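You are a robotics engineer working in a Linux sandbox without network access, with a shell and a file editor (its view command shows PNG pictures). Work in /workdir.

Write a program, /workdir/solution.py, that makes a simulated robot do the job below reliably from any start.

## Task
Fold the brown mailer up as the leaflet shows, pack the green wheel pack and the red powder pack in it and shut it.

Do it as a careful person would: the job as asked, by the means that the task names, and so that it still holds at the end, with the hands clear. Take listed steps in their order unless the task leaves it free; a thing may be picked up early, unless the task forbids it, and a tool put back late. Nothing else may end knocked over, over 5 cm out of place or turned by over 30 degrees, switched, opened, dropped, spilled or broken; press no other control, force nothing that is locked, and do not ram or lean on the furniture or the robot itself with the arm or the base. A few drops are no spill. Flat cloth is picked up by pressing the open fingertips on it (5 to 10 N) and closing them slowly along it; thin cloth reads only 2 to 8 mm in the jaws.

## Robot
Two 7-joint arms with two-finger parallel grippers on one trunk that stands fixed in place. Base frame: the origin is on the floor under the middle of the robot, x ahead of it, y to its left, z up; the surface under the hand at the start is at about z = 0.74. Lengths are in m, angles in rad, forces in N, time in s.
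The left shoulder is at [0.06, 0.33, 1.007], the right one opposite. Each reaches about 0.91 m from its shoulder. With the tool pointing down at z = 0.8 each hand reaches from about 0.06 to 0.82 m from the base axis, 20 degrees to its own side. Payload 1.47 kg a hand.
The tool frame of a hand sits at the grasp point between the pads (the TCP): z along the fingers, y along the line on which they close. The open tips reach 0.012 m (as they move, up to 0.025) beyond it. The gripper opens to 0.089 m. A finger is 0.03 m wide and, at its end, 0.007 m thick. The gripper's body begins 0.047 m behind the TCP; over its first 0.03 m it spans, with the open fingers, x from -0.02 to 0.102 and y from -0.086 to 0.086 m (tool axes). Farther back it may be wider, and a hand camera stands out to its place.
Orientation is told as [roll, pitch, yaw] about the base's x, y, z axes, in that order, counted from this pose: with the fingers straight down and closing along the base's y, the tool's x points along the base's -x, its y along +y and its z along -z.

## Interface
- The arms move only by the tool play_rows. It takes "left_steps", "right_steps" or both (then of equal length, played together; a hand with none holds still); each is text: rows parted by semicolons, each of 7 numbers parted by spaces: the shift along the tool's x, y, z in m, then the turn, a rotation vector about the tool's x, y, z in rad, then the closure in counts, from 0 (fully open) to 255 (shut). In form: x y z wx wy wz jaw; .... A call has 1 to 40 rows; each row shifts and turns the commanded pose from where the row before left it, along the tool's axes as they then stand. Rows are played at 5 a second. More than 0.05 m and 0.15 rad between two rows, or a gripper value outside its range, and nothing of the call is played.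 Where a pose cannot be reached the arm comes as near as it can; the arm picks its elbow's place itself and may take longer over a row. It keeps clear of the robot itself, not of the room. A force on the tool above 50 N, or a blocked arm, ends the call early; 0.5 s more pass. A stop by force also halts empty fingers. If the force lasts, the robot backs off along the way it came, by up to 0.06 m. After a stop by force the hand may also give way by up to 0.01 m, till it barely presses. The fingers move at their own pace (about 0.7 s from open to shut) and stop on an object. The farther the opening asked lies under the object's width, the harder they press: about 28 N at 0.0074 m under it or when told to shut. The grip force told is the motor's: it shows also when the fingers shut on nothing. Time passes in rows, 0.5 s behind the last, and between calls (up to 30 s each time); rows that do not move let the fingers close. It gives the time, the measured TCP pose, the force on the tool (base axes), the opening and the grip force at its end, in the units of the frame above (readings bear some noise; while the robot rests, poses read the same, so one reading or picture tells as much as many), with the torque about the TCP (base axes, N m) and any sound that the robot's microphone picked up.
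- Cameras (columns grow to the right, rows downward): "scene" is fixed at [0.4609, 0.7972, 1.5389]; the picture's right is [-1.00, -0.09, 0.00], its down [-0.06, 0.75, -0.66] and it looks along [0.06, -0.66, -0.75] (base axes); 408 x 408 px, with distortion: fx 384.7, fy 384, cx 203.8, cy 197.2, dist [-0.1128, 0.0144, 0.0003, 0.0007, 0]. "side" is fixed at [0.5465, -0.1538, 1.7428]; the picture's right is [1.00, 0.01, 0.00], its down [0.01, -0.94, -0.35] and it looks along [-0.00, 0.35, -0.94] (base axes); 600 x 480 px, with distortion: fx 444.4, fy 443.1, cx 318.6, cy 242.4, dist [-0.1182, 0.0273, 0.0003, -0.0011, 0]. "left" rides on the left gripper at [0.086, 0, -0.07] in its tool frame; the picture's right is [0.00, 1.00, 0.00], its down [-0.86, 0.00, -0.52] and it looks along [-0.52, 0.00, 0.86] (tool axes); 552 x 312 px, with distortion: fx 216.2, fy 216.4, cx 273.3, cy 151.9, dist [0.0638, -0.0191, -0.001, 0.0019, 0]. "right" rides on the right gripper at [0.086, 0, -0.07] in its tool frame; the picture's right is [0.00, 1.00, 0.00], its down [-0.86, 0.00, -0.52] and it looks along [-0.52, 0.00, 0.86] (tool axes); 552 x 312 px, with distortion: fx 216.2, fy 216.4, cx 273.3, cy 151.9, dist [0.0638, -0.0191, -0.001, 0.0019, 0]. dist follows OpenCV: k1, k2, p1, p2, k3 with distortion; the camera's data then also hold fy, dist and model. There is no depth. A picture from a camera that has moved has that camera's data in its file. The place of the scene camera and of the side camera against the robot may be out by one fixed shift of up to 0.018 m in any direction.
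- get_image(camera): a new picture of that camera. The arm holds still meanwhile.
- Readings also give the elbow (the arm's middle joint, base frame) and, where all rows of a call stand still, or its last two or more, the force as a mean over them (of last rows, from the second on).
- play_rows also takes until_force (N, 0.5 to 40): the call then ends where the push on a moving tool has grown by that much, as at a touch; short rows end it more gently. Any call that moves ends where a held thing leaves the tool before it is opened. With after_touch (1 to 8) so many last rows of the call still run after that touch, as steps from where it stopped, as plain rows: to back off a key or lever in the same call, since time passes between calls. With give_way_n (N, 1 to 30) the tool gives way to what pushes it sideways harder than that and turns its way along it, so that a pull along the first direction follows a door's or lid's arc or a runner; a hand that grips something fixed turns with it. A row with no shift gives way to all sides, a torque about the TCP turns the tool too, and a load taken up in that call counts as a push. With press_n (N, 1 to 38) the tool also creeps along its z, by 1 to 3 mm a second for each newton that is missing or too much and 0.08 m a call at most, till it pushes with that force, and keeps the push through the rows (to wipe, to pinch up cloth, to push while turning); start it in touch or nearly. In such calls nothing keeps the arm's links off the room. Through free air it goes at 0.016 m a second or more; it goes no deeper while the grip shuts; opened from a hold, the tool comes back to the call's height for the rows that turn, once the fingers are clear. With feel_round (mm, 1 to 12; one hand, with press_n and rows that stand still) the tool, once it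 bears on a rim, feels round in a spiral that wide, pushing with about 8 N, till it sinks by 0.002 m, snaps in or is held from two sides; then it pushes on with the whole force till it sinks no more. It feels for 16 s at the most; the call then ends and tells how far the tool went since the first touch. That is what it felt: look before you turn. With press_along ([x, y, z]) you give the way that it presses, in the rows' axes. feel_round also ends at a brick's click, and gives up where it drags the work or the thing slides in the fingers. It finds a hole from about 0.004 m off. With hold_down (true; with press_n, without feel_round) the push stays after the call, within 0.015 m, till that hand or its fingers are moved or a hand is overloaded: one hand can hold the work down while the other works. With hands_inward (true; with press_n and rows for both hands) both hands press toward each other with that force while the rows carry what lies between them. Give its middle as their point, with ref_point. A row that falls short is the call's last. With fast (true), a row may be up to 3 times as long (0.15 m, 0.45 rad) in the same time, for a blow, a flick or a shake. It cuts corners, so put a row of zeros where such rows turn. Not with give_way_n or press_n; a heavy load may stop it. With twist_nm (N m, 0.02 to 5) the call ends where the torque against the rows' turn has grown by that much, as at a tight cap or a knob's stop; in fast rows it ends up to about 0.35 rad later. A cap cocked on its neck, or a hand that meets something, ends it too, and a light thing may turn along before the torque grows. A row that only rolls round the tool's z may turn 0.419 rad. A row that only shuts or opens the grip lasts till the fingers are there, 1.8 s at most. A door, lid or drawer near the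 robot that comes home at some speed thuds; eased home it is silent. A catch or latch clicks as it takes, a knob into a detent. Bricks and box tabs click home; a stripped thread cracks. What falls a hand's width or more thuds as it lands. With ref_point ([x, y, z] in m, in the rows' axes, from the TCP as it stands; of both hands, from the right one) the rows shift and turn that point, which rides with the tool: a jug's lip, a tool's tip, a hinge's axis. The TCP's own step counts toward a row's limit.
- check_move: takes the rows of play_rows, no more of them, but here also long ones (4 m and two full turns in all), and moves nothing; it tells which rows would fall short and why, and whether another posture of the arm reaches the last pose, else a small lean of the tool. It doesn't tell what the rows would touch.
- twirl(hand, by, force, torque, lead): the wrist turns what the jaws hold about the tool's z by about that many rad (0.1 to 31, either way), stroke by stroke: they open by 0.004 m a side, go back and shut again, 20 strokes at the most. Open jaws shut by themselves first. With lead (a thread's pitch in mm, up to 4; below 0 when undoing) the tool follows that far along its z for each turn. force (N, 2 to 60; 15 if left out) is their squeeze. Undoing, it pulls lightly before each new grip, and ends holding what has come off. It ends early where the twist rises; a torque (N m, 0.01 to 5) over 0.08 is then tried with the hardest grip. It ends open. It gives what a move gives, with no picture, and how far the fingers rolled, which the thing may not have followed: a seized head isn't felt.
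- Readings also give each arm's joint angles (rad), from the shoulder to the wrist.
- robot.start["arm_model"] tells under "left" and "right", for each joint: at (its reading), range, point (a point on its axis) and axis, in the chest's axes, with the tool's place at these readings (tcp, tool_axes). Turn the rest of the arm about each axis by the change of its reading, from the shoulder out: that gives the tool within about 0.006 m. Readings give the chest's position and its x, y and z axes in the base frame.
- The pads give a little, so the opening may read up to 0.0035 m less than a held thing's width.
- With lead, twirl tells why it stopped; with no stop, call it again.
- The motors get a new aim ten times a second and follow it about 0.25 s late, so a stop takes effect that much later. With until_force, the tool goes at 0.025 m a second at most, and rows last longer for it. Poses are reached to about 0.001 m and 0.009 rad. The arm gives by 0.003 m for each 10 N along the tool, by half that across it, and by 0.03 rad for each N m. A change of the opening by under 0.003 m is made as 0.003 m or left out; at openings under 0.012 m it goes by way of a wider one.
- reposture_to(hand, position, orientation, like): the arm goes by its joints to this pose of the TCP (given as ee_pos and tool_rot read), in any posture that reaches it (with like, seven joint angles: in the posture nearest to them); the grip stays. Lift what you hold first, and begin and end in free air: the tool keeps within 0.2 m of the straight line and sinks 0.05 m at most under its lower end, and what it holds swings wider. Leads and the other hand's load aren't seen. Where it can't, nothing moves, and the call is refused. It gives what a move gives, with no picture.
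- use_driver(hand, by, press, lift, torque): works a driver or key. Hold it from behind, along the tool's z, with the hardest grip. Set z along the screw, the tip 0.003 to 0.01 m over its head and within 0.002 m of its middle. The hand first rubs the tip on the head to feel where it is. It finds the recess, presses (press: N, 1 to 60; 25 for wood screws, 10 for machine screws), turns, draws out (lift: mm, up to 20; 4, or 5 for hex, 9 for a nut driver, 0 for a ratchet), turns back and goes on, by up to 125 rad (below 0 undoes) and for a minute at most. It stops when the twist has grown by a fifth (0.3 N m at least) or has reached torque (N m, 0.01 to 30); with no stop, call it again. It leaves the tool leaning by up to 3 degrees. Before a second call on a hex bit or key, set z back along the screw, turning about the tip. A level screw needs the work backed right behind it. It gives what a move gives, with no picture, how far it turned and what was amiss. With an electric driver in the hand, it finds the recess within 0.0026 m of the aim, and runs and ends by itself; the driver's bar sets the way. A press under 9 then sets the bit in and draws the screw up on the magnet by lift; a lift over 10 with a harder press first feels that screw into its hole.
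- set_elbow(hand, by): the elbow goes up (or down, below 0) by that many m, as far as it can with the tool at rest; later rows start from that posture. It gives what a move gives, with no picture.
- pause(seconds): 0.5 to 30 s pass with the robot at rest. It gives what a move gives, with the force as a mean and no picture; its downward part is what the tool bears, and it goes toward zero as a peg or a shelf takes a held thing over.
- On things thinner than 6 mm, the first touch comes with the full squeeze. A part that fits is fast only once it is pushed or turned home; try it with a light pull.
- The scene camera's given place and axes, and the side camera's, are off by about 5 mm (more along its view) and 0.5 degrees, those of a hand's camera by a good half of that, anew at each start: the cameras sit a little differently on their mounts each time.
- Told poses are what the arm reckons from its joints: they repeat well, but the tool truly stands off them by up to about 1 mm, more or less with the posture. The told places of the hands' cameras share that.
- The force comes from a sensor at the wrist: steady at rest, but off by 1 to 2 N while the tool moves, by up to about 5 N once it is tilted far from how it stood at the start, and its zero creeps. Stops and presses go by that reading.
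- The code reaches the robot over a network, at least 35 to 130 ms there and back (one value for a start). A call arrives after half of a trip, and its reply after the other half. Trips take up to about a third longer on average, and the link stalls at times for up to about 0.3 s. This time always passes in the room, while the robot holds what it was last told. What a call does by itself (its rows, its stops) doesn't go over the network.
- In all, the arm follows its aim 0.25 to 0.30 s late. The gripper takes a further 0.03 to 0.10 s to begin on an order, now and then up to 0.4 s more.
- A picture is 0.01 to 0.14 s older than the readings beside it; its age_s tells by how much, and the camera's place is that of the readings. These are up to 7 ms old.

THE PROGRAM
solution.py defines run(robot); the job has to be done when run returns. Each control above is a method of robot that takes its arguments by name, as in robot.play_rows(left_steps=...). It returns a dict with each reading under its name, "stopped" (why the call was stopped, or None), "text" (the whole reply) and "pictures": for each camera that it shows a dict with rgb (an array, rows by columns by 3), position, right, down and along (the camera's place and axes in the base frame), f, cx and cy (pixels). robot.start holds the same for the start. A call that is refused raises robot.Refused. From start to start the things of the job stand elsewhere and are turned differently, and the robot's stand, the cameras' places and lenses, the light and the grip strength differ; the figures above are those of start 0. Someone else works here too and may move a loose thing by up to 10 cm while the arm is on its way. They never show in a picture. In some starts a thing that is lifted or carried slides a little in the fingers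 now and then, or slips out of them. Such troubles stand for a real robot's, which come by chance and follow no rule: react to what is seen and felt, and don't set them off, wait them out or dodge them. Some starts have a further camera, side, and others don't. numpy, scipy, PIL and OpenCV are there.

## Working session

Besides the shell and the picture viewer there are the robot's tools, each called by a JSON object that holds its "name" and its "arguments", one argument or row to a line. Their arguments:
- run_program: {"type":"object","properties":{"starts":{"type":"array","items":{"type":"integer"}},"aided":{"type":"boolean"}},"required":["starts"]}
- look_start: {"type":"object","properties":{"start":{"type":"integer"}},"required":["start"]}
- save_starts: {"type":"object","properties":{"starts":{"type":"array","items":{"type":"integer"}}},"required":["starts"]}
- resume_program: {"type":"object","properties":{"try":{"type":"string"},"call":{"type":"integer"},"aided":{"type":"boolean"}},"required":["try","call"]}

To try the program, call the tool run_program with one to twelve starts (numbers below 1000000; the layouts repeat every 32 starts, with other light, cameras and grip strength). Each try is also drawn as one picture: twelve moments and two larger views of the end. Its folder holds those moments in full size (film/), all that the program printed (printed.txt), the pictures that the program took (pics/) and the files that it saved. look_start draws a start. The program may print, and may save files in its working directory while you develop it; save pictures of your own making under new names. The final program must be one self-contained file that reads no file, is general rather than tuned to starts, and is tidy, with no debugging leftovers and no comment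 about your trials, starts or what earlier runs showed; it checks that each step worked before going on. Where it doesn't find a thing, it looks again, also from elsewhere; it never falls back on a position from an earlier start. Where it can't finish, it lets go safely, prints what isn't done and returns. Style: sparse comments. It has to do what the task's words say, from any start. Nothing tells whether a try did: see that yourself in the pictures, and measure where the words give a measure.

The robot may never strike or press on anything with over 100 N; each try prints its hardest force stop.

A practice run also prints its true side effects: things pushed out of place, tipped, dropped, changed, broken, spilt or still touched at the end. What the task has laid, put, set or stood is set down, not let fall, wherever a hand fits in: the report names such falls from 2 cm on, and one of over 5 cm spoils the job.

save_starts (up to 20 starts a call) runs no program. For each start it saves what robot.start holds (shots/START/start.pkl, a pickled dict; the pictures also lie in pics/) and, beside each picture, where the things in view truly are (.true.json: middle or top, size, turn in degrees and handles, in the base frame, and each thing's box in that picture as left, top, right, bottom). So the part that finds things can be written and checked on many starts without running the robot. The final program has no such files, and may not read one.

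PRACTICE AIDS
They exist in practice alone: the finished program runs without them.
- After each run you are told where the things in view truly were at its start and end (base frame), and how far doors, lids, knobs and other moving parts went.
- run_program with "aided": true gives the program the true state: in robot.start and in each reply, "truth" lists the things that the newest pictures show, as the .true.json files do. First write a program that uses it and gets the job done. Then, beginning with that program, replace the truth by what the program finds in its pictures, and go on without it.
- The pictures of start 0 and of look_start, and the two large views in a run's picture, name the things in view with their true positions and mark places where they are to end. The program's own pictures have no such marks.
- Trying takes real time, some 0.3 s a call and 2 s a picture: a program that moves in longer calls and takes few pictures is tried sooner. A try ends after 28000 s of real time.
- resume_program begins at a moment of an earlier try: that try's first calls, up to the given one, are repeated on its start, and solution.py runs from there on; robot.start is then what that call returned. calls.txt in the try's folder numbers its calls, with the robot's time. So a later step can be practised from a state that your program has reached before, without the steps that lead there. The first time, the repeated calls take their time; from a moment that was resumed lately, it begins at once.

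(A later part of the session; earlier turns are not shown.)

```bash
cd /workdir && cat src/f_job.py
```

```text
# ---------------------------------------------------------------- the job

WORK = Place(480, 0, -90)
CLOSING = Place(570, 0, -90)
SHOULDERS = {"left": vec(60, 330), "right": vec(60, -330)}
NOOKS = [((130, -55.3), (-130, 55.3)), ((-130, -55.3), (130, 55.3)), ((-130, -55.3), (72, 215)), ((130, -55.3), (-72, 215))]
PLACE_KEYS = ("x", "y", "yaw")


def elbow_room(points):
    """By how much both hands could be farther out, and nearer to the other arm, over these points of the table."""
    left, right = (np.linspace(SHOULDERS[h], points[h][:2], 20) for h in HANDS)
    return min(700 - norm(left[-1] - left[0]), 700 - norm(right[-1] - right[0]),
               np.linalg.norm(left[:, None] - right, axis=2).min() - 200)


def plan_stroke(start, goal):
    """A nook of the blank's outline for each hand, and the share of the way that they can take it."""
    options = []
    for pair in NOOKS + [pair[::-1] for pair in NOOKS]:
        nooks = dict(zip(HANDS, np.array(pair)))
        for share in (1, 0.8, 0.6, 0.4, 0.2):
            room = min(elbow_room({h: start.toward(goal, s).p(*(n + 12 * np.sign(n)), 0) for h, n in nooks.items()})
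                       for s in np.linspace(0, share, 6))
            if room > 0:
                options.append((share + room / 1000, nooks, share))
    if not options:
        raise Trouble("the blank lies out of reach")
    return max(options, key=lambda option: option[0])[1:]


def in_the_way(points, pose):
    """Whether a hand that comes down to this pose would meet any of the points that stand off the table."""
    x, y, z = ((points[points[:, 2] > TABLE + 8] - pose.p) @ pose.R).T
    return np.any((abs(y) < pose.gap / 2 + ramp(-z, [-25, 20, 45], [16, 24, 52])) & (z < reach(pose.gap) + 8)
                  & (x > ramp(-z, [55, 65], [-28, -80])) & (x < ramp(-z, [40, 50], [28, 114])))


class Hand:
    """One hand, moved by poses in the mailer's frame as the right hand sees it."""

    def __init__(self, job, name):
        self.job, self.arms, self.name, self.holding = job, job.arms, name, None
        self.mirror, self.flip = np.diag([SIDE[name], 1., 1.]), np.diag([1., SIDE[name], 1.])

    def direction(self, v):
        return self.job.box.R @ self.mirror @ v

    def world(self, pose):
        return Pose(self.job.box.o + self.direction(pose.p), self.direction(pose.R) @ self.flip, pose.gap)

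    def pose(self):
        now, box = self.arms.pose(self.name), self.job.box
        return Pose(self.mirror @ box.local(now.p), self.mirror @ box.R.T @ now.R @ self.flip, self.arms.aim[self.name].gap)

    def opening(self):
        return self.arms.pose(self.name).gap

    def move(self, *poses, **options):
        return self.arms.move(self.name, *map(self.world, poses), **options)

    def push(self, poses, force, direction):
        self.move(*poses, **self.arms.pushing(self.name, force, self.direction(direction)))

    def shift(self, *by):
        self.arms.shift(self.name, self.direction(vec(*by)))

    def swing(self, pose, **posture):
        self.arms.swing(self.name, self.world(pose), **posture)

    def turn_to(self, pose):
        """From rest, turns the camera to the front, clear of the lid."""
        self.move(tip(ASIDE, REST.R))
        self.swing(pose, wrists=(-2.5,))

    def touch(self, depth, force=2.5):
        return self.arms.touch(self.name, depth, force)

    def find_table(self, offset):
        """From 5 mm above, the height at which that point of the tips meets the table, if it lies under them."""
        return tip_of(self.pose(), offset)[2] if self.touch(8) else 0.7

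    def rest(self):
        """Goes up and to where its camera overlooks the mailer."""
        self.holding = None
        now = self.pose()
        if norm(now.p - REST.p) < 15 and now.R[:, 0] @ REST.R[:, 0] > 0.99:
            return
        raised = shifted(now, UP * max(0, 170 - tip_of(now)[2]))
        if abs(self.arms.wrist(self.name) - 1.5) < 1.6 and norm(rotvec(now.R.T @ REST.R)) < 2:
            self.move(raised, REST)
        else:
            self.move(raised, tip(ASIDE, now.R))
            self.swing(tip(ASIDE, REST.R))
            self.move(REST)

    def let_go(self):
        """Frees the fingers from what they grip, and lifts them."""
        if self.opening() > self.arms.aim[self.name].gap + 2:
            if self.holding == "pack":
                self.touch(200, 4)
            self.arms.grip(self.name, min(OPEN, self.opening() + 16))
        self.holding = None
        self.shift(0, 0, max(0, 170 - tip_of(self.pose())[2]))

    def hold(self, hold):
        if self.holding is hold:
            return
        self.rest()
        x, y, z = hold.point
        self.swing(tip((x / 2 + 45, y, 150), hold.R))
        self.move(*(tip((x, y, height), hold.R, hold.gap) for height in (max(100, z + 30), z + 11)))
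        self.arms.hold_down(self.name, hold.force)
        self.holding = hold


class Job:
    def __init__(self, robot):
        self.robot, self.arms = robot, Arms(robot)
        self.left, self.right = self.hands = [Hand(self, name) for name in HANDS]
        self.state, self.colours, self.packs = defaultdict(float), {}, {}

    @property
    def box(self):
        return Place(*(self.state[k] for k in PLACE_KEYS))

    def other(self, hand):
        return self.left if hand is self.right else self.right

    # Looking

    def view(self, name):
        picture = self.robot.get_image(camera=name)["pictures"][name]
        hidden = [part for h in HANDS for part in arm_solids(self.arms.pose(h), self.arms.elbow(h))]
        view = View(picture, name, hidden, self.colours.get(name))
        self.colours[name] = view.table_colour
        return view

    def refined(self, views, state, changed):
        state = state.copy()
        for name, angles in changed.items():
            state[name] = scan(views, state, name, angles)
        folds = {name: 10 if name in changed else 3 for name in PANELS if state[name] > 5 or name in changed}
        return fit(views, state, {"x": 10, "y": 10, "yaw": 4, **folds})

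    def look(self, *hands, changed=None):
        """Brings the mailer's place and folds up to date. changed gives the angles that a fold may now have."""
        hands, changed = hands or [hand for hand in self.hands if not hand.holding], changed or {}
        views = [self.view(hand.name) for hand in hands]
        state = self.refined(views, self.state, changed)
        share, count = agreement(views, state)
        if share < 0.6 or count < 30:
            places = search(views, self.state, vec(*(self.state[k] for k in PLACE_KEYS)), 130, 45)
            state = max([state] + [self.refined(views, s, changed) for s in places], key=lambda s: agreement(views, s)[1])
            share, count = agreement(views, state)
        if share < 0.4 or count < 20:
            raise Trouble("the mailer is not seen")
        before, self.state = self.box, state
        if norm(self.box.o - before.o) > 20 and any(hand.holding not in (None, "pack") for hand in self.hands):
            raise Trouble("the mailer has moved")
        return views

    def check(self, name, low, high=200):
        if not low <= self.state[name] <= high:
            raise Trouble(f"the {name if isinstance(name, str) else ' '.join(name)} stands at {self.state[name]:.0f} degrees")

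    def review(self, folds):
        """Finds out how the mailer and these folds stand, from other places if need be."""
        for hand in self.hands:
            hand.rest()
        for by in ((0, 0, 0), (30, -90, 60), (70, 50, 90)):
            self.arms.play({hand.name: [hand.world(shifted(REST, by))] for hand in self.hands})
            try:
                return self.look(changed={name: range(0, 111, 5) for name in folds})
            except Trouble:
                continue
        raise Trouble("the mailer is not seen")

    def overlook(self, middle, camera, height):
        """Poses for both hands beside a point of the table."""
        return {h: tip(middle + (0, -140 * s, height), facing((cs(camera), s * sn(camera), 0))) for h, s in SIDE.items()}

    def survey(self):
        """Finds the blank, and from several sides of it how the cameras sit on the hands."""
        middle, self.state = vec(540, 40, TABLE), defaultdict(float)
        for name in sorted(HANDS, key=lambda h: self.arms.pose(h).p[1] * SIDE[h]):
            self.arms.swing(name, self.overlook(middle, -135, 230)[name])
        for offset in (0, 150, -150):
            self.arms.play({h: [pose] for h, pose in self.overlook(middle + offset * Y, -135, 230).items()})
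            views = [self.view(h) for h in HANDS]
            found = [fit(views, s, dict(x=30, y=30, yaw=15)) for s in search(views, self.state, vec(560, 50, 0), 280, 180)]
            self.state = max(found, key=lambda s: coverage(views, s))
            if coverage(views, self.state) > 0.8 * sum((view.evidence > 0).sum() for view in views) > 4000:
                break
        else:
            raise Trouble("the blank is not seen")
        middle = np.clip(self.box.p(0, 50, 0), (480, -100, 0), (590, 150, TABLE))
        for camera, height in ((-90, 170), (-35, 170), (30, 200)):
            self.arms.play({h: [pose] for h, pose in self.overlook(middle, camera, height).items()})
            views += [self.view(h) for h in HANDS]
        mounts = {(h, i): 3 if i < 3 else 0.35 for h in HANDS for i in range(6)}
        self.state = fit(views, self.state, {"x": 30, "y": 30, "yaw": 10, **mounts}, (16, 10, 6, 4, 3, 3, 2, 2))
        for name in HANDS:
            self.packs[name] = self.best_pack(views, name)
        if agreement(views, self.state)[0] < 0.7:
            raise Trouble("the pictures of the blank do not agree")

    def best_pack(self, views, name):
        return max((find_pack(v, self.state, PACKS[name]) for v in views if v.hand == name), key=lambda f: f[1])[0]

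    # Setting out

    def locate_pack(self, name):
        """Looks for the hand's pack from above: where it was last, then all over its side of the table."""
        spots = [(x, -SIDE[name] * y) for y in (330, 130, 440) for x in (500, 670)]
        for x, y in ([self.packs[name].o[:2]] if self.packs.get(name) else []) + spots:
            height = 250 if abs(y - self.box.o[1]) < 260 else 180
            self.arms.swing(name, tip((np.clip(x - 50, 380, 620), y, TABLE + height), facing(-X)))
            self.packs[name] = find_pack(self.view(name), self.state, PACKS[name])[0]
            if self.packs[name]:
                return
        raise Trouble(f"the {PACKS[name].name} is not seen")

    def room(self, point, places):
        """How far a point of the table is from the blank, wherever of these places it lies."""
        rim = rim_points(defaultdict(float))[::4] * (1, 1, 0)
        return min(np.linalg.norm(rim - place.local(point) * (1, 1, 0), axis=1).min() for place in places)

    def clear_table(self):
        """Moves the packs out of the blank's way."""
        way = [self.box.toward(WORK, s) for s in np.linspace(0, 1, 16)]
        for name, hand in zip(HANDS, self.hands):
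            if not self.packs[name]:
                self.locate_pack(name)
            spot = self.packs[name].o
            if self.room(spot, way[1:]) < 62 or self.room(spot, [WORK]) < 85:
                spots = [vec(x, -SIDE[name] * y, TABLE) for x in range(470, 700, 20) for y in range(240, 460, 20)]
                self.take_pack(hand)
                self.park_pack(hand, min(spots, key=lambda p: norm(p - spot) + 20 * max(0, 95 - self.room(p, way))))

    def place_blank(self):
        """Cages the blank between two fingertips and slides it to where both hands can work on it."""
        for _ in range(10):
            self.look_over()
            self.clear_table()
            start = self.box
            if norm(start.o - WORK.o) < 8 and abs(wrap(start.yaw - WORK.yaw)) < 3:
                return
            nooks, share = plan_stroke(start, WORK)
            turn = 90 * round(wrap(-start.toward(WORK, share / 2).yaw) / 90)

            def seat(name, place, clear, z):
                point = nooks[name] + np.sign(nooks[name]) * (abs(rot(UP, turn)[:2, :2]) @ (15, 6) + clear)
                return tip(place.p(*point, z), place.R @ facing((cs(turn), sn(turn), 0)))

            for name in sorted(HANDS, key=lambda h: (seat(h, start, 0, 0).p - self.arms.aim[h].p)[1] * SIDE[h]):
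                self.arms.swing(name, seat(name, start, 6, 120))
            self.look()
            if norm(self.box.o - start.o) > 10:
                continue
            start, level = self.box, {}
            self.arms.play({h: [seat(h, start, 6, 60), seat(h, start, 6, 6)] for h in HANDS})
            for name in HANDS:
                felt = self.arms.touch(name, 9)
                level[name] = min(1.2, tip_of(self.arms.aim[name])[2] - TABLE) if felt else 0.7
            self.arms.play({h: [seat(h, start.toward(WORK, s), 1, level[h]) for s in np.linspace(0, share, 25)] for h in HANDS})
            end = start.toward(WORK, share)
            self.arms.play({h: [seat(h, end, 6, level[h] + 1), seat(h, end, 6, 150)] for h in HANDS})
            self.state.update(x=end.o[0], y=end.o[1], yaw=end.yaw)
        raise Trouble("the blank does not come to its place")

    def look_over(self):
        middle = np.clip(self.box.p(0, 30, 0), (480, -100, 0), (590, 150, TABLE))
        poses = self.overlook(middle, -90, 190)
        for name in sorted(HANDS, key=lambda h: (poses[h].p - self.arms.aim[h].p)[1] * SIDE[h]):
            self.arms.swing(name, poses[name])
        views = self.look()
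        for name in HANDS:
            self.packs[name] = self.best_pack(views, name) or self.packs[name]

    def set_out(self):
        self.survey()
        self.place_blank()

    # Folding the tray

    def pry(self, hand, outward, edge, length, top, force):
        """Lifts a panel's edge off the table and gets the pad under it."""
        corner = (-14, 25, 0)
        if edge[2] > 20:
            return hand.move(*(pad(outward, edge + 12 * outward + z * UP, 30, up=9) for z in (60, 0)))
        hand.move(*(pad(outward, edge + 5 * outward + z * UP, 6, 0, 5, 14) for z in (60, 5)))
        edge = edge + outward / 2 + (hand.find_table(corner) - 0.7) * UP
        hand.push([pad(outward, edge, 6, 0, 5, 14)] * 5, 0.8 * force, -outward)
        way = pry_path(outward, tip_of(hand.pose(), corner), length, top)
        hand.push(way[:18], force, -outward)
        crept = hand.pose().p - way[17].p
        hand.push([shifted(pose, crept) for pose in way[18:]], 0.7 * force, -outward * cs(10) - UP * sn(10))

    def raise_front(self):
        hand = self.right
        self.left.hold(HOLD_MIDDLE)
        hand.rest()
        self.look()
        hand.swing(pad(-Y, (40, -125, 110), 6))
        self.pry(hand, -Y, 28 * X + on_panel(54, -Y, max(0, self.state["front"] - 2), 62.7), 66, 28, 5.5)
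        self.look(hand, changed={"front": range(0, 71, 3)})
        self.check("front", 14)
        hand.move(*map(front_pose, steps(30, 3, 60, 6, 126, 3, 135)))
< truncated lines 312-369 >
...ned in, the wrist stays bent, and the elbow does not wander toward the wall.
        hand.swing(shifted(start, (60, 0, 110)), twist=-1.2 if wall == "back" else 0)
        hand.move(shifted(start, (60, 0, 60)), start, *(ear_pose(end, fold, a) for a in steps(0, 6, 144)))
        self.arms.wait(10)
        hand.move(*(ear_pose(end, fold, a) for a in steps(134, -12, 74)))
        hand.shift(50, 0, 60)
        hand.rest()
        self.state[name] = 85
        self.look(changed={name: range(0, 101, 10)})
        self.check(name, 35)
        self.state[name] = 85

    def raise_flap(self, hand, hold):
        name = hand.name, "outer"
        hand.rest()
        self.other(hand).hold(hold)
        self.look()
        hand.swing(pad(X, (225, 0, 130), 6))
        self.pry(hand, X, on_panel(83.3, X, max(0, self.state[name] - 1), 131) - 14 * Y, 125, 30, 4)
        hand.move(*map(flap_pose, steps(15, 2, 45, 3, 93)))
        hand.move(pad(X, (130, 0, 105), 30), pad(X, (200, 0, 110), 20), pad(X, (250, 0, 150), 10))
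        hand.rest()
        self.state[name] = 50
        self.look(changed={name: range(0, 91, 5)})
        self.check(name, 30)

    def hold_ears(self, hand):
        """Pinches the ends of both ears and pushes them down, which stands the long walls upright."""
        front, back = self.state["front"], self.state["back"]
        top, lean = 8 + (87 - (front + back) / 2) / 1.13, np.clip(9 + 3.5 * (front - back), 7, 21)
        hand.turn_to(shifted(ears_pose(150, lean, 0), 140 * X))
        hand.move(shifted(ears_pose(110, lean, 30), 70 * X), ears_pose(90, lean, 30), ears_pose(top, lean, 30))
        hand.move(*[ears_pose(top, lean, 0)] * 4)
        hand.holding = "ears"
        if not 1 < hand.opening() < 5:
            raise Trouble("the ears are not gripped")
        hand.move(*(ears_pose(top + share * (6 - top), lean + share * (9 - lean), 0) for share in steps(0.1, 0.1, 1)))
        self.state.update(front=83, back=83)
        self.look(changed={"front": [83], "back": [83]})
        front, back = self.state["front"], self.state["back"]
        # Past upright, the front wall would get under the side wall's top. The fingers settle 3.4 mm above their aim.
        aim = tip_of(hand.pose())[2] - min(87 - (front + back) / 2, 88.5 - front) / 1.13 - 3.4
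        hand.shift(0, 0, np.clip(aim, 1, 11) - 6)
        self.look()

    def release_ears(self, hand):
        hand.move(*[ears_pose(9, 9, 24)] * 3, ears_pose(90, 9, 24))
        hand.rest()

    def roll_wall(self, hand):
        """Rolls the inner wall over the ears and squeezes it against the outer one."""
        hand.turn_to(lead(225, 150, 8, 66, -22))
        hand.move(lead(225, 56, 8, 66, -22), *map(upright_pose, steps(30, 4, 90)))
        hand.move(*map(roll_pose, steps(5, 5, 180)))
        self.state.update({(hand.name, "outer"): 90, (hand.name, "top"): 80, (hand.name, "inner"): 100, "front": 88, "back": 88})
        hand.move(*[lead(78, 14, 3, 4)] * 3)
        hand.move(*[lead(78, 13, 0, 4)] * 3)
        thickness = hand.opening()
        hand.move(*[lead(62, 14, 0, 36)] * 3)
        hand.move(lead(62, 80, 0, 36), lead(80, 80, 0, 0), lead(80, 80, 0, 0), lead(80, 73, 0, 0))
        if thickness > 14:
            raise Trouble(f"the {hand.name} inner wall is not home")
        hand.touch(14, 18)
        hand.rest()

    def latch_wall(self, hand, clicks):
        """Presses on the side wall until so many tabs have been heard to click into the floor."""
        for hold in (None, HOLD_WALL, HOLD_WALL._replace(point=(84, -30, 65), force=24),
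                     HOLD_WALL._replace(point=(87, 12, 65), force=28)):
            if hold:
                hand.hold(hold)
            for each in self.hands:
                each.rest()
            self.look(changed={(hand.name, "outer"): range(0, 91, 10)})
            self.check((hand.name, "outer"), 80)
            if self.arms.clicks >= clicks:
                return
        raise Trouble(f"the {hand.name} wall's tabs have not clicked")

    def roll_right_wall(self):
        if self.state["right", "outer"] < 80:
            for hand in self.hands:
                hand.rest()
            self.look()
            self.hold_ears(self.left)
            self.roll_wall(self.right)
            self.release_ears(self.left)
        self.latch_wall(self.right, 2)

    def roll_left_wall(self):
        if self.state["left", "outer"] < 80:
            self.right.hold(HOLD_WALL)
            self.roll_wall(self.left)
        self.latch_wall(self.left, 4)

    # Packing

    def grasp_pose(self, name, yaw, z, gap):
        toward = vec(cs(yaw), sn(yaw), 0)
        R = rot(np.cross(UP, toward), PACK_LEAN) @ facing(toward)
        return tip(self.packs[name].o + z * UP, R, PACKS[name].width)._replace(gap=gap)

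    def grasp_yaw(self, name):
        """Of the two ways to take a pack across, the one in reach that keeps the hand clear of mailer and wall."""
        def room(yaw):
            pose = self.grasp_pose(name, yaw, 7, 0)
            camera = pose.p + pose.R @ (104, 0, -60)
            return (min(120, np.linalg.norm(rim - camera, axis=1).min(), camera[1] + 560)
                    - 20 * self.arms.chains[name].posture(shifted(pose, 110 * UP))[1] - 10 * cs(yaw))

        rim = rim_points(self.state)
        yaws = [yaw for yaw in self.packs[name].yaw + vec(0, 180)
                if not any(in_the_way(rim, self.grasp_pose(name, yaw, z, 80)) for z in (7, 60, 120))]
        return max(yaws, key=room) if yaws else None

    def take_pack(self, hand):
        name, pack = hand.name, PACKS[hand.name]
        for _ in range(5):
            self.locate_pack(name)
            expected, yaw = self.packs[name], self.grasp_yaw(name)
            if yaw is None:
                hand.rest()
                away = self.box.local(expected.o) * (1, 1, 0)
                self.slide_tray(self.other(hand), Place(*(self.box.o - self.box.R @ away * 65 / norm(away))[:2], self.box.yaw))
                continue
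            self.arms.swing(name, self.grasp_pose(name, yaw, 165 if self.state["back"] > 45 else 130, 80))
            self.arms.move(name, self.grasp_pose(name, yaw, 55, 80))
            seen = find_pack(self.view(name), self.state, pack)[0]
            self.packs[name] = seen or expected
            if seen and norm(seen.o - expected.o) < 15 and abs(wrap(seen.yaw - expected.yaw)) < 15:
                yaw += wrap(seen.yaw - expected.yaw)
                self.arms.move(name, self.grasp_pose(name, yaw, 35, 80))
                if not self.arms.move(name, self.grasp_pose(name, yaw, 7, 80), until_force=8):
                    self.arms.grip(name, 0)
                    if abs(hand.opening() - pack.width) < 4:
                        hand.holding = "pack"
                        return
                    self.arms.grip(name, 80)
            hand.shift(0, 0, 120)
        raise Trouble(f"the {pack.name} cannot be gripped")

    def check_held(self, hand):
        if abs(hand.opening() - PACKS[hand.name].width) > 4:
            raise Trouble(f"the {PACKS[hand.name].name} slipped")

    def set_down(self, hand):
        """Lowers the held pack the last way and lets go of it."""
        self.check_held(hand)
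        hand.touch(16)
        self.arms.grip(hand.name, PACKS[hand.name].width + 10)
        hand.holding = None

    def park_pack(self, hand, spot):
        name, start = hand.name, self.arms.aim[hand.name]
        self.arms.move(name, shifted(start, 15 * UP), shifted(start, spot - self.packs[name].o + 15 * UP), step=20)
        self.packs[name] = Place(*spot[:2], self.packs[name].yaw)
        hand.shift(0, 0, -5)
        self.set_down(hand)
        hand.shift(0, 0, 130)

    def is_packed(self, hand):
        """Whether the other hand's camera, from between its open fingers, sees this hand's pack in the tray."""
        other = self.other(hand)
        other.move(*[REST._replace(gap=OPEN)] * 4)
        seen = find_pack(self.look(other)[0], self.state, PACKS[hand.name])[0]
        other.move(*[REST] * 4)
        return seen and np.all(abs(self.box.local(seen.o)[:2]) < (62, 32))

    def put_pack(self, hand):
        pack, aside = PACKS[hand.name], put_pose(PACKS[hand.name], 100, 0, 260)
        self.take_pack(hand)
        hand.shift(0, 0, 30)
        hand.shift(max(0, 280 - hand.pose().p[0]), 0, 50)
        self.check_held(hand)
        hand.swing(aside, wrists=(-2.5,))
        self.look(self.other(hand))
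        self.check_held(hand)
        hand.move(put_pose(pack, 105, 0))
        self.check_held(hand)
        if hand.move(put_pose(pack, 60, 0), put_pose(pack, 26, 0), until_force=6) and tip_of(hand.pose())[2] > 50:
            hand.move(put_pose(pack, 105, 0), aside, tip((300, -15, 100), tool(180, 0, PACK_LEAN)))
            raise Trouble(f"the {pack.name} met the tray's rim")
        self.set_down(hand)
        hand.move(*(put_pose(pack, z, pack.width + 10) for z in (30, 60, 100)))
        hand.rest()
        if not self.is_packed(hand):
            raise Trouble(f"the {pack.name} is not seen in the tray")

    def pack(self, hand):
        if not self.is_packed(hand):
            self.put_pack(hand)

    # Closing

    def pinch(self, hand):
        """Holds the tray by its front wall."""
        above = pinch_pose(100, 24, -85)
        hand.move(shifted(above, (110, 0, 40)), above, pinch_pose(85, 24), pinch_pose(48, 24), *[pinch_pose(48, 0)] * 4)
        hand.holding = "front"
        if not 1 < hand.opening() < 6:
            raise Trouble("the front wall is not gripped")

    def unpinch(self, hand):
        above = pinch_pose(100, 20, -85)
        hand.move(*[pinch_pose(48, 20)] * 3, pinch_pose(85, 20), above, shifted(above, (130, 0, 20)))
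        hand.rest()

    def fold_wing(self, hand):
        holder, start, name = self.other(hand), wing_pose(0, 14), (hand.name, "wing")
        self.look()
        self.pinch(holder)
        self.look()
        hand.move(shifted(start, (90, -50, 50)), shifted(start, (60, 0, 30)), start, *map(wing_pose, steps(0, 6, 156)))
        self.arms.wait(10)
        hand.move(*map(wing_pose, steps(146, -12, 74)))
        hand.shift(60, 0, 10)
        hand.shift(10, -90, 10)
        hand.rest()
        self.state[name] = 92
        self.look(changed={name: range(0, 111, 10)})
        self.check(name, 60)
        self.unpinch(holder)

    def slide_tray(self, hand, goal):
        self.look()
        self.pinch(hand)
        self.look()
        start, way = self.box, []
        for share in np.linspace(0, 1, 10):
            place = start.toward(goal, share)
            self.state.update(x=place.o[0], y=place.o[1], yaw=place.yaw)
            way.append(hand.world(pinch_pose(48, 0)))
        self.arms.move(hand.name, *way)
        self.unpinch(hand)
        self.look()
        if norm(self.box.o - goal.o) > 20:
            raise Trouble("the tray did not come along")

    def gently(self, hand, poses):
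        if hand.move(*poses, until_force=12):
            raise Trouble("the lid met something")

    def fold_tuck(self):
        """Lays the lid down, bends the tuck over the front wall and drives it on by its edge."""
        hand = self.left
        self.right.hold(HOLD_TRAY)
        self.look()
        lid = [heel(on_tuck(a, 3, ramp(a, [0, 40], [54, 40])) + (30, 0)) for a in steps(96, -4, 5)]
        hand.move(*(shifted(lid[0], by) for by in ((190, -120, 0), (150, 10, 10), (0, 10, 10))))
        self.gently(hand, lid)
        self.gently(hand, [heel((-91, 66)), heel((-93, 21))])
        self.gently(hand, map(tuck_edge_pose, steps(44, 4, 64, 2, 110, 4, 114, 3, 132)))
        self.arms.wait(8)
        self.gently(hand, [heel(point, 5) for point in ((-50, 78), (-75, 85), (-100, 95), (-105, 165))])
        hand.rest()
        self.state.update(lid=46, tuck=73)
        self.look(changed={"lid": range(0, 91, 5), "tuck": range(0, 111, 5)})
        self.check("tuck", 55)

    def shut_lid(self):
        """Squeezes the tuck toward the lid, lowers it behind the front wall and presses the lid home."""
        hand, start = self.left, squeeze_pose(38, 58)
        self.right.hold(HOLD_TRAY)
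        hand.move(shifted(start, 55 * UP))
        if self.state["lid"] < 68:
            self.gently(hand, [start] + [squeeze_pose(38, fold) for fold in steps(62, 4, 122) for _ in range(2)])
            self.gently(hand, [squeeze_pose(ajar, 122) for ajar in steps(36, -2, 24)])
            self.gently(hand, [squeeze_pose(24, fold) for fold in steps(112, -10, 82) for _ in range(2)])
        hand.move(*map(shut_pose, steps(24, -2, -2)), until_force=12)
        for hand in self.hands:
            hand.rest()
        self.state.update(lid=91, tuck=88)
        self.look(changed={"lid": range(0, 96, 5)})
        self.check("lid", 85)

    # The whole

    def plan(self):
        """The steps, each with the folds that it changes."""
        left, right = self.hands
        return [("set the blank out", self.set_out, None),
                ("raise the front wall", self.raise_front, ["front"]),
                ("raise the back wall", self.raise_back, ["back", "lid"]),
                *((f"fold the {hand.name} {wall} ear", partial(self.fold_ear, hand, wall), [])
                  for hand in self.hands for wall in ("back", "front")),
                ("raise the right side", partial(self.raise_flap, right, HOLD_FLOOR), [("right", "outer")]),
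                ("roll the right side", self.roll_right_wall, [("right", "outer"), "front", "back"]),
                ("raise the left side", partial(self.raise_flap, left, HOLD_WALL), [("left", "outer")]),
                ("roll the left side", self.roll_left_wall, [("left", "outer")]),
                *((f"pack the {PACKS[hand.name].name}", partial(self.pack, hand), []) for hand in (right, left)),
                ("slide the tray back", partial(self.slide_tray, right, CLOSING), []),
                *((f"fold the {hand.name} wing", partial(self.fold_wing, hand), [(hand.name, "wing")]) for hand in (right, left)),
                ("fold the tuck", self.fold_tuck, ["lid", "tuck"]),
                ("shut the lid", self.shut_lid, ["lid", "tuck"])]

    def let_go(self):
        """Lifts the working hand first, then the one that holds the mailer."""
        for hand in sorted(self.hands, key=lambda hand: hand.holding is not None):
            with suppress(Trouble, self.robot.Refused):
                hand.let_go()
                if self.state["front"] > 10:
                    hand.rest()

    def do(self, name, step, folds):
        """Carries out a step. If it fails, lets go, looks how things stand and tries again."""
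        for attempt in range(4):
            try:
                if attempt and folds is not None:
                    self.review(folds)
                step()
                return True
            except (Trouble, self.robot.Refused) as trouble:
                print(f"Could not {name}: {trouble}.")
                self.let_go()
        return False
```

```bash
cd /workdir && sed -n 305,375p src/f_job.py; cat src/g_run.py; cat src/e_paths.py
```

```text
        hand.rest()
        self.look()
        hand.swing(pad(-Y, (40, -125, 110), 6))
        self.pry(hand, -Y, 28 * X + on_panel(54, -Y, max(0, self.state["front"] - 2), 62.7), 66, 28, 5.5)
        self.look(hand, changed={"front": range(0, 71, 3)})
        self.check("front", 14)
        hand.move(*map(front_pose, steps(30, 3, 60, 6, 126, 3, 135)))
        self.arms.wait(20)
        hand.move(*map(front_pose, steps(130, -10, 70)), pad(-Y, (58, -88, 100), 15))
        hand.rest()
        self.state["front"] = 77
        self.look(changed={"front": range(0, 111, 5)})
        self.check("front", 68)

    def lift_back(self):
        """Lifts the lid by its wing's far edge until the back wall stays well off the table."""
        hand, R = self.right, wing_tool(10)
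        self.left.hold(HOLD_MIDDLE)
        hand.rest()
        self.look()
        hand.swing(tip((130, 180, 120), R))
        hand.move(*(tip((79.7, 218, z), R, 0, WING_CORNER) for z in (60, 5)))

        def push(poses, angle):
            hand.push(poses, 4, -WING_NORMAL * cs(angle) - UP * sn(angle))

        level = hand.find_table(WING_CORNER)
        push([tip((78, 213, level - 1), R, 0, WING_CORNER)] * 6, 0)
        edge = vec(*tip_of(hand.pose(), WING_CORNER)[:2], level)
        push([wing_edge_pose(edge, a, a, wing_tool(10, ramp(a, [3, 8], [0, 15]), ramp(a, [1, 8], [0, 32])), 0, 1)
              for a in steps(0.5, 0.75, 8)], 6)
        push([wing_edge_pose(edge, 8, 8, wing_tool(yaw, 15, 32), 0, 1.3) for yaw in (7, 4, 1, -2, -4)], 10)
        hand.move(*(back_pose(edge, a, ramp(a, [8, 25], [8, 17])) for a in steps(9, 1, 20, 2, 44, 4, 48, 3, 66)))
        hand.move(*(back_pose(edge, a, 10, 8, -3) for a in steps(66, -6, 18)))
        self.left.rest()
        self.state["back"] = 30
        self.look(self.left, changed={"back": range(0, 61, 3), "lid": range(-8, 21, 4)})
        self.check("back", 15)

    def raise_back(self):
        hand = self.right
        if self.state["back"] < 12:
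            self.lift_back()
        else:
            below = back_pose(WING_EDGE, min(18, self.state["back"] - 5), 0, 8, -3)
            hand.swing(tip((190, 130, 150), below.R))
            hand.move(tip((190, 230, 100), below.R), shifted(below, (40, 30, 0)), below)
        self.left.hold(HOLD_FLAP)
        hand.move(*(back_pose(WING_EDGE, a, 14, 8, 0) for a in steps(18, 3, 60, 4, 128)))
        self.arms.wait(20)
        hand.move(*(back_pose(WING_EDGE, a, 10, 8, 0) for a in steps(128, -8, 56)))
        hand.move(*(tip((190, y, 150), hand.pose().R) for y in (130, -60)))
        hand.rest()
        self.state["back"] = 77
        self.look(changed={"back": range(0, 111, 5), "lid": range(-8, 21, 4)})
        self.check("back", 66)

    def fold_ear(self, hand, wall):
        name, end = (hand.name, wall + " ear"), 1 if wall == "back" else -1
        hand.rest()
        self.other(hand).hold(HOLD_FLOOR)
        self.look()
        fold = np.clip(self.state[wall], 72, 88)
        start = ear_pose(end, fold, 0, 14)
        # With the elbow turned in, the wrist stays bent, and the elbow does not wander toward the wall.
        hand.swing(shifted(start, (60, 0, 110)), twist=-1.2 if wall == "back" else 0)
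        hand.move(shifted(start, (60, 0, 60)), start, *(ear_pose(end, fold, a) for a in steps(0, 6, 144)))
        self.arms.wait(10)
        hand.move(*(ear_pose(end, fold, a) for a in steps(134, -12, 74)))
        hand.shift(50, 0, 60)
        hand.rest()


def run(robot):
    job = Job(robot)
    plan = job.plan()
    while plan and job.do(*plan[0]):
        plan.pop(0)
    if plan:
        print("Not done: " + ", ".join(name for name, _, _ in plan) + ".")
    else:
        print("The mailer is folded, packed and shut.")


# ---------------------------------------------------------------- paths
# They are told for the right hand in the mailer's frame; the left hand mirrors them.

def tool(camera, out=0, forward=0):
    """Tool axes. The camera stands behind (0), inside (90), in front (180) or outside (-90); the wrist leans."""
    return rot(X, forward) @ rot(Y, out) @ facing((-sn(camera), cs(camera), 0))


def tip(point, R, gap=0, offset=(0, 0, 0)):
    """The pose that puts the middle of the fingertips, or a point offset from it, at point."""
    return Pose(vec(*point) - R @ (vec(*offset) + (0, 0, reach(gap))), R, gap)


def tip_of(pose, offset=(0, 0, 0)):
    return pose.p + pose.R @ (vec(*offset) + (0, 0, reach(pose.gap)))


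def steps(*marks):
    """Values from mark to mark: first, step, next mark, step, ..., last."""
    spans = zip(marks[::2], marks[1::2], marks[2::2])
    return [v for a, step, b in spans for v in np.arange(a, b - step / 100, step)] + [marks[-1]]


REST = tip((130, -20, 190), tool(-90, 4))
ASIDE = (270, -20, 170)

Hold = namedtuple("Hold", "point R gap force")
HOLD_MIDDLE = Hold((5, 15, 3), tool(-90, 18, -5), 0, 22)
HOLD_FLAP = Hold((170, 0, 3), tool(-90, 10), 64, 20)
HOLD_FLOOR = Hold((35, 0, 3), tool(-90, 6), 0, 20)
HOLD_WALL = Hold((87, -8, 65), tool(-90, 8, 3), 0, 18)
HOLD_TRAY = Hold((94, 0, 63), tool(-90, 22), 0, 22)


def pad(outward, point, lean, roll=0, yaw=0, along=0, up=0):
    """The outer finger's pad of the open hand at a panel's edge, which faces outward."""
    edge = np.cross(UP, outward)
    R = rot(UP, -yaw) @ rot(edge, lean) @ rot(outward, -roll) @ facing(edge)
    return tip(point, R, 50, (-along, 25, -up))


def pry_path(outward, edge, length, top):
    """One corner of the pad lifts the edge by friction, then the other corner gets under it."""
    def arc(z):
        return z * UP - outward * (length - np.sqrt(length ** 2 - z ** 2))

    way = [pad(outward, edge + arc(z), ramp(z, [2, 13], [6, 16]), ramp(z, [2, 13], [0, 18]), 5, 14)
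           for z in steps(1.3, 1.3, 13)]
    way += [pad(outward, edge + arc(13), 16, 18, yaw, 14) for yaw in (3.3, 1.5)]
    low = tip_of(way[-1], (14, 25, -6)) - arc(9)
    way += [pad(outward, low + arc(9), 16, 18, yaw, -14, 6) for yaw in (-0.7, -3)]
    return way + [pad(outward, low + arc(z), ramp(z, [9, 20], [16, 30]), ramp(z, [12, top], [18, 6]), -3, -14, 6)
                  for z in np.arange(10.4, top + 0.1, 1.45)]


def on_panel(crease, outward, angle, distance):
    """A point of the outer face of a panel that is folded up by angle."""
    return (outward * (crease + distance * cs(angle) + 1.5 * sn(angle))
            + UP * (1.5 + distance * sn(angle) - 1.5 * cs(angle)))


def front_pose(angle):
    across = X * ramp(angle, [30, 90], [43, 58])
    if angle <= 60:
        return pad(-Y, across + on_panel(54, -Y, angle, 62.7), 30, up=ramp(angle, [30, 45], [6, 9]))
    return pad(-Y, across + on_panel(54, -Y, angle, 53.7), 30)


def flap_pose(angle):
    if angle <= 60:
        return pad(X, on_panel(83.3, X, angle, 130), 30, up=ramp(angle, [15, 40], [6, 13]))
    return pad(X, on_panel(83.3, X, angle, 117), 30)


WING_NORMAL = vec(0.34, 0.94, 0) / norm((0.34, 0.94))
WING_CORNER = (-15, -5.5, 0)
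WING_EDGE = vec(78.7, 212.9, 0.6)


def wing_tool(yaw, back=0, roll=0):
    return rot(UP, yaw) @ rot(np.cross(UP, WING_NORMAL), back) @ rot(WING_NORMAL, roll) @ facing(WING_NORMAL)


def wing_edge_pose(edge, wall, lid, R, below=0, into=0):
    """A fingertip's corner at the wing's far edge, with the back wall and the lid folded by these angles."""
    x, y, z = edge
    return tip((x, 54 + 63 * cs(wall) + (y - 117) * cs(wall + lid) - into,
                z + 63 * sn(wall) + (y - 117) * sn(wall + lid) - below), R, 0, WING_CORNER)


def back_pose(edge, wall, lid, below=None, into=None):
    angle = wall + lid
    R = wing_tool(ramp(angle, [30, 70], [-4, 15]), ramp(angle, [40, 90], [15, 5]), 32)
    return wing_edge_pose(edge, wall, lid, R, ramp(angle, [50, 90], [0, 8]) if below is None else below,
                          ramp(angle, [16, 30], [0.7, 0]) if into is None else into)


def behind(point, normal, R):
    """The shut fingers' inner edge pushing on a face with that normal."""
    return tip(point, R, 0, (-15, -6 * np.clip(4 * normal @ R[:, 1], -1, 1), 0))


def ear_pose(end, wall, angle, clear=0):
    """end is 1 for the back ear and -1 for the front ear; wall is the fold of the wall that it hangs on."""
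    if end > 0:
        R = tool(-90, ramp(angle, [66, 102], [35, 21]), ramp(angle, [10, 55, 100, 144], [0, 28, 28, 22]))
    else:
        R = tool(-90, 18, ramp(angle, [60, 120], [0, -6]))
    upward, inward = vec(0, end * cs(wall), sn(wall)), vec(0, -end * sn(wall), cs(wall))
    along, normal = X * cs(angle) + inward * sn(angle), X * sn(angle) - inward * cs(angle)
    return behind(vec(80, end * 54, 1.5) + upward * ramp(angle, [30, 100], [24 + 2 * end, 17])
                  + along * ramp(angle, [60, 100, 140], [34, 36, 38]) + normal * (1.5 + clear), normal, R)


def lead(x, z, out, gap, yaw=0):
    """The inner finger's pad at the side wall, the other finger outside it."""
    return tip((x, -12, z), tool(180 + yaw, out, 7), gap, (0, gap / 2, 0))


def upright_pose(angle):
    return lead(92.3 + 132 * cs(angle), ramp(angle, [30, 60, 80, 90], [56, 104, 114, 113]), 8, 66,
                ramp(angle, [40, 80], [-22, 0]))


def roll_pose(angle):
    """The inner finger rolls the inner wall over the outer one, which the other finger backs."""
    distance = ramp(angle, [0, 60, 90, 135, 158, 180], [42, 52, 55, 53, 58, 51])
    x = 83.3 - 6.7 * sn(angle / 2) - distance * sn(angle) + 1.5 * cs(angle) + ramp(angle, [80, 100], [6, 0])
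    z = (64.5 + 6.7 * cs(angle / 2) + distance * cs(angle) + 1.5 * sn(angle)
         + ramp(angle, [0, 60, 120, 180], [0, 2, 2, 0]))
    gap = ramp(angle, [90, 150, 160, 180], [4, 6, 5, -1]) + 86 - x if angle >= 90 else 66
    return lead(x, z, ramp(angle, [105, 155, 160, 180], [9, -7, -7, 3]), gap)


def ears_pose(z, lean, gap):
    """The pads on either side of the free ends of both ears."""
    return tip((81, ramp(z, [25, 90], [2, -18]), z), tool(180, 0, lean))._replace(gap=gap)


PACK_LEAN = 15


def put_pose(pack, z, gap, aside=0):
    """Over the hand's half of the tray; the wrist leans in, so that the knuckles clear the side wall."""
    point = ramp(z, [30, 100], [31, 20]) + aside, ramp(z, [20, 60, 100], [3, -3, -15]), z
    return tip(point, tool(180, -16, PACK_LEAN), pack.width)._replace(gap=gap)


def pinch_pose(z, gap, y=-54):
    return tip((32, y, z), tool(-90, 18))._replace(gap=gap)


def wing_pose(angle, clear=0):
    R = tool(-90, ramp(angle, [30, 100], [25, 15]), ramp(angle, [10, 55, 110, 156], [0, 14, 14, 25]))
    along, normal = vec(cs(angle), -sn(angle), 0), vec(sn(angle), cs(angle), 0)
    crease = vec(72, ramp(angle, [0, 24, 90, 150], [56, 50, 53, 60]), 114)
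    return behind(crease + 42 * along + normal * (1.5 + clear), normal, R)


def on_lid(ajar, distance):
    """(y, z) of a point on the outside of the lid, which stands ajar by that angle."""
    return vec(54 - distance * cs(ajar) + 1.5 * sn(ajar), 64.5 + distance * sn(ajar) + 1.5 * cs(ajar))


def on_tuck(ajar, fold, distance):
    a = ajar - fold
    return vec(54 - 105 * cs(ajar) - distance * cs(a) + 1.5 * sn(a), 64.5 + 105 * sn(ajar) + distance * sn(a) + 1.5 * cs(a))


def heel(point, lean=0):
    """The back edge of the shut fingertips at (y, z)."""
    return tip((8, *point), tool(0, 8, lean), 0, (15, 0, 0))


def tuck_edge_pose(fold):
    ajar = ramp(fold, [44, 64, 78, 88, 98, 115, 132], [3, 11, 20, 30, 39, 44, 48])
    return heel(on_tuck(ajar, fold, 57) - (0, 10), ramp(fold, [90, 132], [0, 10]))


def astride(front, back):
    """One fingertip at each of two points (y, z)."""
    d = back - front
    return tip((5, *front), tool(-90, 18, np.degrees(np.arctan2(d[1], d[0]))), norm(d), (15, norm(d) / 2, 0))


def squeeze_pose(ajar, fold):
    return astride(on_tuck(ajar, fold, 34), on_lid(ajar, 70))


def shut_pose(ajar):
    return astride(on_lid(ajar, 70) + (-66, ramp(ajar, [0, 24], [4, -12])), on_lid(ajar, 70))
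```

```bash
cd /workdir && cat src/a_base.py src/b_arms.py src/c_model.py
```

```text
"""Folds a roll-end tuck-top mailer from its flat blank, packs two packs in it and shuts it.

Lengths are in mm and angles in degrees. The mailer's own frame lies under the middle of
its floor, with x toward the right side wall, y toward the lid and z up.
"""
from collections import defaultdict, namedtuple
from contextlib import suppress
from functools import partial

import cv2
import numpy as np
from numpy.lib.stride_tricks import sliding_window_view
from scipy.spatial.transform import Rotation

HANDS = ("left", "right")
SIDE = {"left": -1, "right": 1}
OTHER = {"left": "right", "right": "left"}
TABLE = 740.0
OPEN = 88.8
X, Y, UP = np.eye(3)

Pose = namedtuple("Pose", "p R gap")
ramp = np.interp


class Trouble(Exception):
    """A step did not work."""


def sn(a):
    return np.sin(np.radians(a))


def cs(a):
    return np.cos(np.radians(a))


def wrap(a):
    return (a + 180) % 360 - 180


def norm(v):
    return float(np.linalg.norm(v))


def vec(*values):
    return np.array(values, float)


def rot(axis, a):
    return cv2.Rodrigues(np.asarray(axis, float) * np.radians(a))[0]


def rotvec(R):
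    return Rotation.from_matrix(R).as_rotvec()


def facing(direction):
    """Tool axes with the fingers down and the camera toward a level direction."""
    x = np.asarray(direction, float) / norm(direction)
    return np.column_stack([x, np.cross(-UP, x), -UP])


def shifted(pose, by):
    return pose._replace(p=pose.p + by)


def reach(gap):
    """How far the fingertips stand beyond the TCP at this opening."""
    return np.sqrt(55 ** 2 - (gap / 2 - 9.3) ** 2) - 30


class Place:
    """A frame that lies on the table."""

    def __init__(self, x, y, yaw):
        self.o, self.yaw, self.R = vec(x, y, TABLE), yaw, rot(UP, yaw)

    def p(self, *point):
        return self.o + self.R @ vec(*point)

    def v(self, *direction):
        return self.R @ vec(*direction)

    def local(self, point):
        return (point - self.o) @ self.R

    def toward(self, goal, share):
        """The place that far along the way to goal, turning about the middle of the blank."""
        yaw = self.yaw + share * wrap(goal.yaw - self.yaw)
        o = self.p(0, 60, 0) * (1 - share) + goal.p(0, 60, 0) * share - rot(UP, yaw) @ (0, 60, 0)
        return Place(o[0], o[1], yaw)


# ---------------------------------------------------------------- the arms

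HOME_AXES = np.diag([-1., 1., -1.])


class Chain:
    """An arm's kinematics, to choose the posture in which it takes a pose."""

    def __init__(self, start, hand):
        model, chest = start["arm_model"][hand], np.array(start["chest position"])
        self.zero, self.limits = np.array(model["at"]), np.array(model["range"])
        self.points, self.tcp = (np.array(model["point"]) + chest) * 1000, (np.array(model["tcp"]) + chest) * 1000
        self.axes = [np.array(axis) / norm(axis) for axis in model["axis"]]
        self.tool = Rotation.from_matrix(np.array(model["tool_axes"]).T).as_matrix()

    def forward(self, joints):
        R, t, points, axes = np.eye(3), np.zeros(3), [], []
        for axis, point, change in zip(self.axes, self.points, joints - self.zero):
            points.append(R @ point + t)
            axes.append(R @ axis)
            turn = rot(axis, np.degrees(change))
            R, t = R @ turn, t + R @ (point - turn @ point)
        return R @ self.tcp + t, R @ self.tool, np.array(points), np.array(axes)

    def inverse(self, pose, joints):
        for _ in range(40):
            p, R, points, axes = self.forward(joints)
            error = np.r_[pose.p - p, 300 * cv2.Rodrigues(pose.R @ R.T)[0].ravel()]
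            if norm(error) < 0.1:
                break
            J = np.vstack([np.cross(axes, p - points).T, 300 * axes.T])
            step = J.T @ np.linalg.solve(J @ J.T + 100 * np.eye(6), error)
            joints = np.clip(joints + step * min(1, 0.25 / abs(step).max()), *self.limits.T)
        return joints, norm(error)

    def posture(self, pose, wrists=(-2, 0, 2), twist=0):
        """Joint angles with the elbow up and the upper arm twisted so, and what is then left of the way to the pose."""
        out = pose.p - self.points[0]
        results = []
        for wrist in wrists:
            joints = vec(np.arctan2(out[1], out[0]) * np.sign(self.axes[0][2]) - twist, 0.2, twist, 1.7, 0, 1.2, wrist)
            for _ in range(6):
                joints[2] += 0.7 * (twist - joints[2])
                joints, error = self.inverse(pose, joints)
            results.append((joints, error))
        return min(results, key=lambda r: r[1] + abs(r[0][2] - twist) + 0.3 * abs(r[0][4]) + 0.1 * abs(r[0][6]))


class Arms:
    """Moves by poses in the base frame."""

    def __init__(self, robot):
        self.robot, self.reply, self.clicks = robot, robot.start, 0
        self.chains = {hand: Chain(robot.start, hand) for hand in HANDS}
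        self.aim = {hand: self.pose(hand) for hand in HANDS}

    def pose(self, hand):
        R = Rotation.from_euler("xyz", self.reply[hand + "_tool_rot"]).as_matrix() @ HOME_AXES
        return Pose(np.array(self.reply[hand + "_ee_pos"]) * 1000, R, self.reply[hand + "_grip_width"] * 1000)

    def force(self, hand):
        return np.array(self.reply[hand + "_force"], float)

    def elbow(self, hand):
        return np.array(self.reply[hand + "_elbow"]) * 1000

    def wrist(self, hand):
        return self.reply[hand + "_joint angles"][6]

    def rows(self, hand, poses):
        before, rows = self.aim[hand], []
        for pose in poses:
            numbers = *(pose.p - before.p) @ before.R / 1000, *rotvec(before.R.T @ pose.R)
            closure = int(np.clip(round(255 * (1 - pose.gap / OPEN)), 0, 255))
            rows.append(" ".join(f"{v:.6f}" for v in numbers) + f" {closure}")
            before = pose
        return "; ".join(rows)

    def divided(self, hand, poses, step):
        before, way = self.aim[hand], []
        for pose in poses:
            turn = np.degrees(rotvec(before.R.T @ pose.R))
            n = max(1, int(np.ceil(max(norm(pose.p - before.p) / step, norm(turn) / 8.02) - 1e-6)))
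            way += [Pose(before.p + (pose.p - before.p) * i / n, before.R @ rot(turn, i / n), pose.gap)
                    for i in range(1, n + 1)]
            before = pose
        return way

    def play(self, ways, step=40, **options):
        """Moves the hands through their poses. Tells whether they were stopped on the way."""
        ways = {hand: self.divided(hand, poses, step) for hand, poses in ways.items()}
        length = max(map(len, ways.values()))
        ways = {hand: way + way[-1:] * (length - len(way)) for hand, way in ways.items()}
        for i in range(0, length, 40):
            self.reply = self.robot.play_rows(
                **{hand + "_steps": self.rows(hand, way[i:i + 40]) for hand, way in ways.items()}, **options)
            stopped, short = self.reply["stopped"], "short by" in self.reply["text"]
            self.clicks += self.reply["text"].count("click")
            for hand, way in ways.items():
                aim, now = way[i:i + 40][-1], self.pose(hand)
                if stopped or short or "press_n" in options:
                    aim = now._replace(gap=aim.gap)
                elif norm(self.force(hand)) < 1.5:
                    aim = Pose(aim.p + 0.4 * (now.p - aim.p), aim.R @ rot(np.degrees(rotvec(aim.R.T @ now.R)), 0.3),
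                               aim.gap)
                self.aim[hand] = aim
            if stopped and "held thing" in stopped:
                done = max(min(range(i, min(length, i + 40)), key=lambda k: norm(way[k].p - self.aim[hand].p))
                           for hand, way in ways.items())
                return self.play({hand: way[done:] for hand, way in ways.items()}, step, **options)
            if short:
                raise Trouble("a pose was out of reach")
            if stopped and "until_force" not in options:
                raise Trouble(f"the arm was stopped ({stopped})")
            if stopped:
                return True
        return False

    def move(self, hand, *poses, **options):
        return self.play({hand: poses}, **options)

    def shift(self, hand, by, **options):
        return self.move(hand, shifted(self.aim[hand], by), **options)

    def grip(self, hand, gap):
        self.move(hand, *[self.aim[hand]._replace(gap=gap)] * 3)

    def swing(self, hand, pose, **posture):
        """Goes to a pose in free air by the joints, so that the wrist may unwind."""
        joints, _ = self.chains[hand].posture(pose, **posture)
        angles = Rotation.from_matrix(pose.R @ HOME_AXES.T).as_euler("xyz")
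        self.reply = self.robot.reposture_to(hand=hand, position=(pose.p / 1000).tolist(),
                                             orientation=angles.tolist(), like=joints.tolist())
        if self.reply["stopped"]:
            self.aim[hand] = self.pose(hand)._replace(gap=self.aim[hand].gap)
            raise Trouble(f"the arm was stopped ({self.reply['stopped']})")
        self.aim[hand] = pose._replace(gap=self.aim[hand].gap)

    def touch(self, hand, depth, force=2.5):
        return self.shift(hand, -depth * UP, until_force=force, step=2)

    def pushing(self, hand, force, direction):
        return dict(press_n=force, press_along=(direction @ self.aim[hand].R).tolist())

    def hold_down(self, hand, force):
        """Presses straight down and keeps the push, with no load to the side."""
        unloaded = self.force(hand)
        if not self.touch(hand, 20):
            raise Trouble("nothing was felt under the hand")
        sideways = np.zeros(3)
        for rows in (7, 4, 4, 4):
            self.move(hand, *[shifted(self.aim[hand], sideways / 4)] * rows, hold_down=True,
                      **self.pushing(hand, force, -UP))
            sideways = (self.force(hand) - unloaded) * (1, 1, 0)
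            if norm(sideways) < 1.5:
                break

    def wait(self, seconds):
        self.reply = self.robot.pause(seconds=seconds)


# ---------------------------------------------------------------- the mailer

Panel = namedtuple("Panel", "parent crease axis corners rim tangents")


def panel(parent, crease, axis, outline):
    outline = np.array(outline, float)
    rim, tangents = [], []
    for a, b in zip(outline, np.roll(outline, -1, 0)):
        n = max(1, round(norm(b - a) / 6))
        rim += [a + (b - a) * (i + .5) / n for i in range(n)]
        tangents += [(*(b - a) / norm(b - a), 0)] * n

    def faces(points):
        return np.array([(x, y, z) for z in (-1.5, 1.5) for x, y in points])

    return Panel(parent, vec(*crease, 0), vec(*axis, 0), faces(outline), faces(rim), np.array(tangents * 2))


def blank():
    """The panels as they lie flat, each after the one that it hangs on."""
    def whole(half):
        return half + [(-x, y) for x, y in half[::-1]]

    corner = [(45.5 + 22 * cs(a), 256.5 + 22 * sn(a)) for a in (0, 22, 45, 68, 90)]
    panels = {"floor": panel(None, (0, 0), (1, 0), whole([(83.3, -54), (83.3, 54)])),
              "front": panel("floor", (0, -54), (-1, 0), whole([(81, -54), (81, -116.7), (10, -116.7), (6, -108)])),
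              "back": panel("floor", (0, 54), (1, 0), whole([(81, 54), (81, 117)])),
              "lid": panel("back", (0, 117), (1, 0), whole([(72.5, 117), (72.5, 222)])),
              "tuck": panel("lid", (0, 222), (1, 0), whole([(67.5, 222)] + corner))}
    ear = [(80, 58), (127, 58), (130, 61), (130, 98.7), (106, 112.8), (80, 114.7)]
    tabbed = [(153, 51.3), (214.3, 48.2), (214.3, 37), (217, 36), (217, 19), (214.3, 18)]
    sides = {"front ear": ("front", [(x, -y) for x, y in ear]),
             "back ear": ("back", ear),
             "wing": ("lid", [(72, 118.5), (87, 123.3), (101.5, 133), (114.6, 147.5), (125.7, 164.2), (125.7, 195.7), (72, 215)]),
             "outer": ("floor", [(83.3, -55.3), (146.3, -55.3), (146.3, 55.3), (83.3, 55.3)]),
             "top": ("outer", [(146.3, -51.5), (153, -51.5), (153, 51.5), (146.3, 51.5)]),
             "inner": ("top", [(x, -y) for x, y in tabbed] + tabbed[::-1])}
    for hand, s in SIDE.items():
        for name, (parent, outline) in sides.items():
            parent = (hand, parent) if parent in sides else parent
            panels[hand, name] = panel(parent, (s * outline[0][0], 0), (0, -s), [(s * x, y) for x, y in outline])
    return panels


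PANELS = blank()


def panel_frames(state):
    """Where each panel's flat coordinates lie in the base frame; state holds the place and the folds."""
    frames = {None: (rot(UP, state["yaw"]), vec(state["x"], state["y"], TABLE + 1.5))}
    for name, part in PANELS.items():
        R, t = frames[part.parent]
        fold = rot(part.axis, state[name])
        frames[name] = R @ fold, t + R @ (part.crease - fold @ part.crease)
    return [(part, *frames[name]) for name, part in PANELS.items()]


def rim_points(state, along=0):
    return np.vstack([(part.rim + along * part.tangents) @ R.T + t for part, R, t in panel_frames(state)])


def solids(state):
    return [part.corners @ R.T + t for part, R, t in panel_frames(state)]


def cuboid(x, y, z):
    return np.array([(a, b, c) for a in x for b in y for c in z], float)
```

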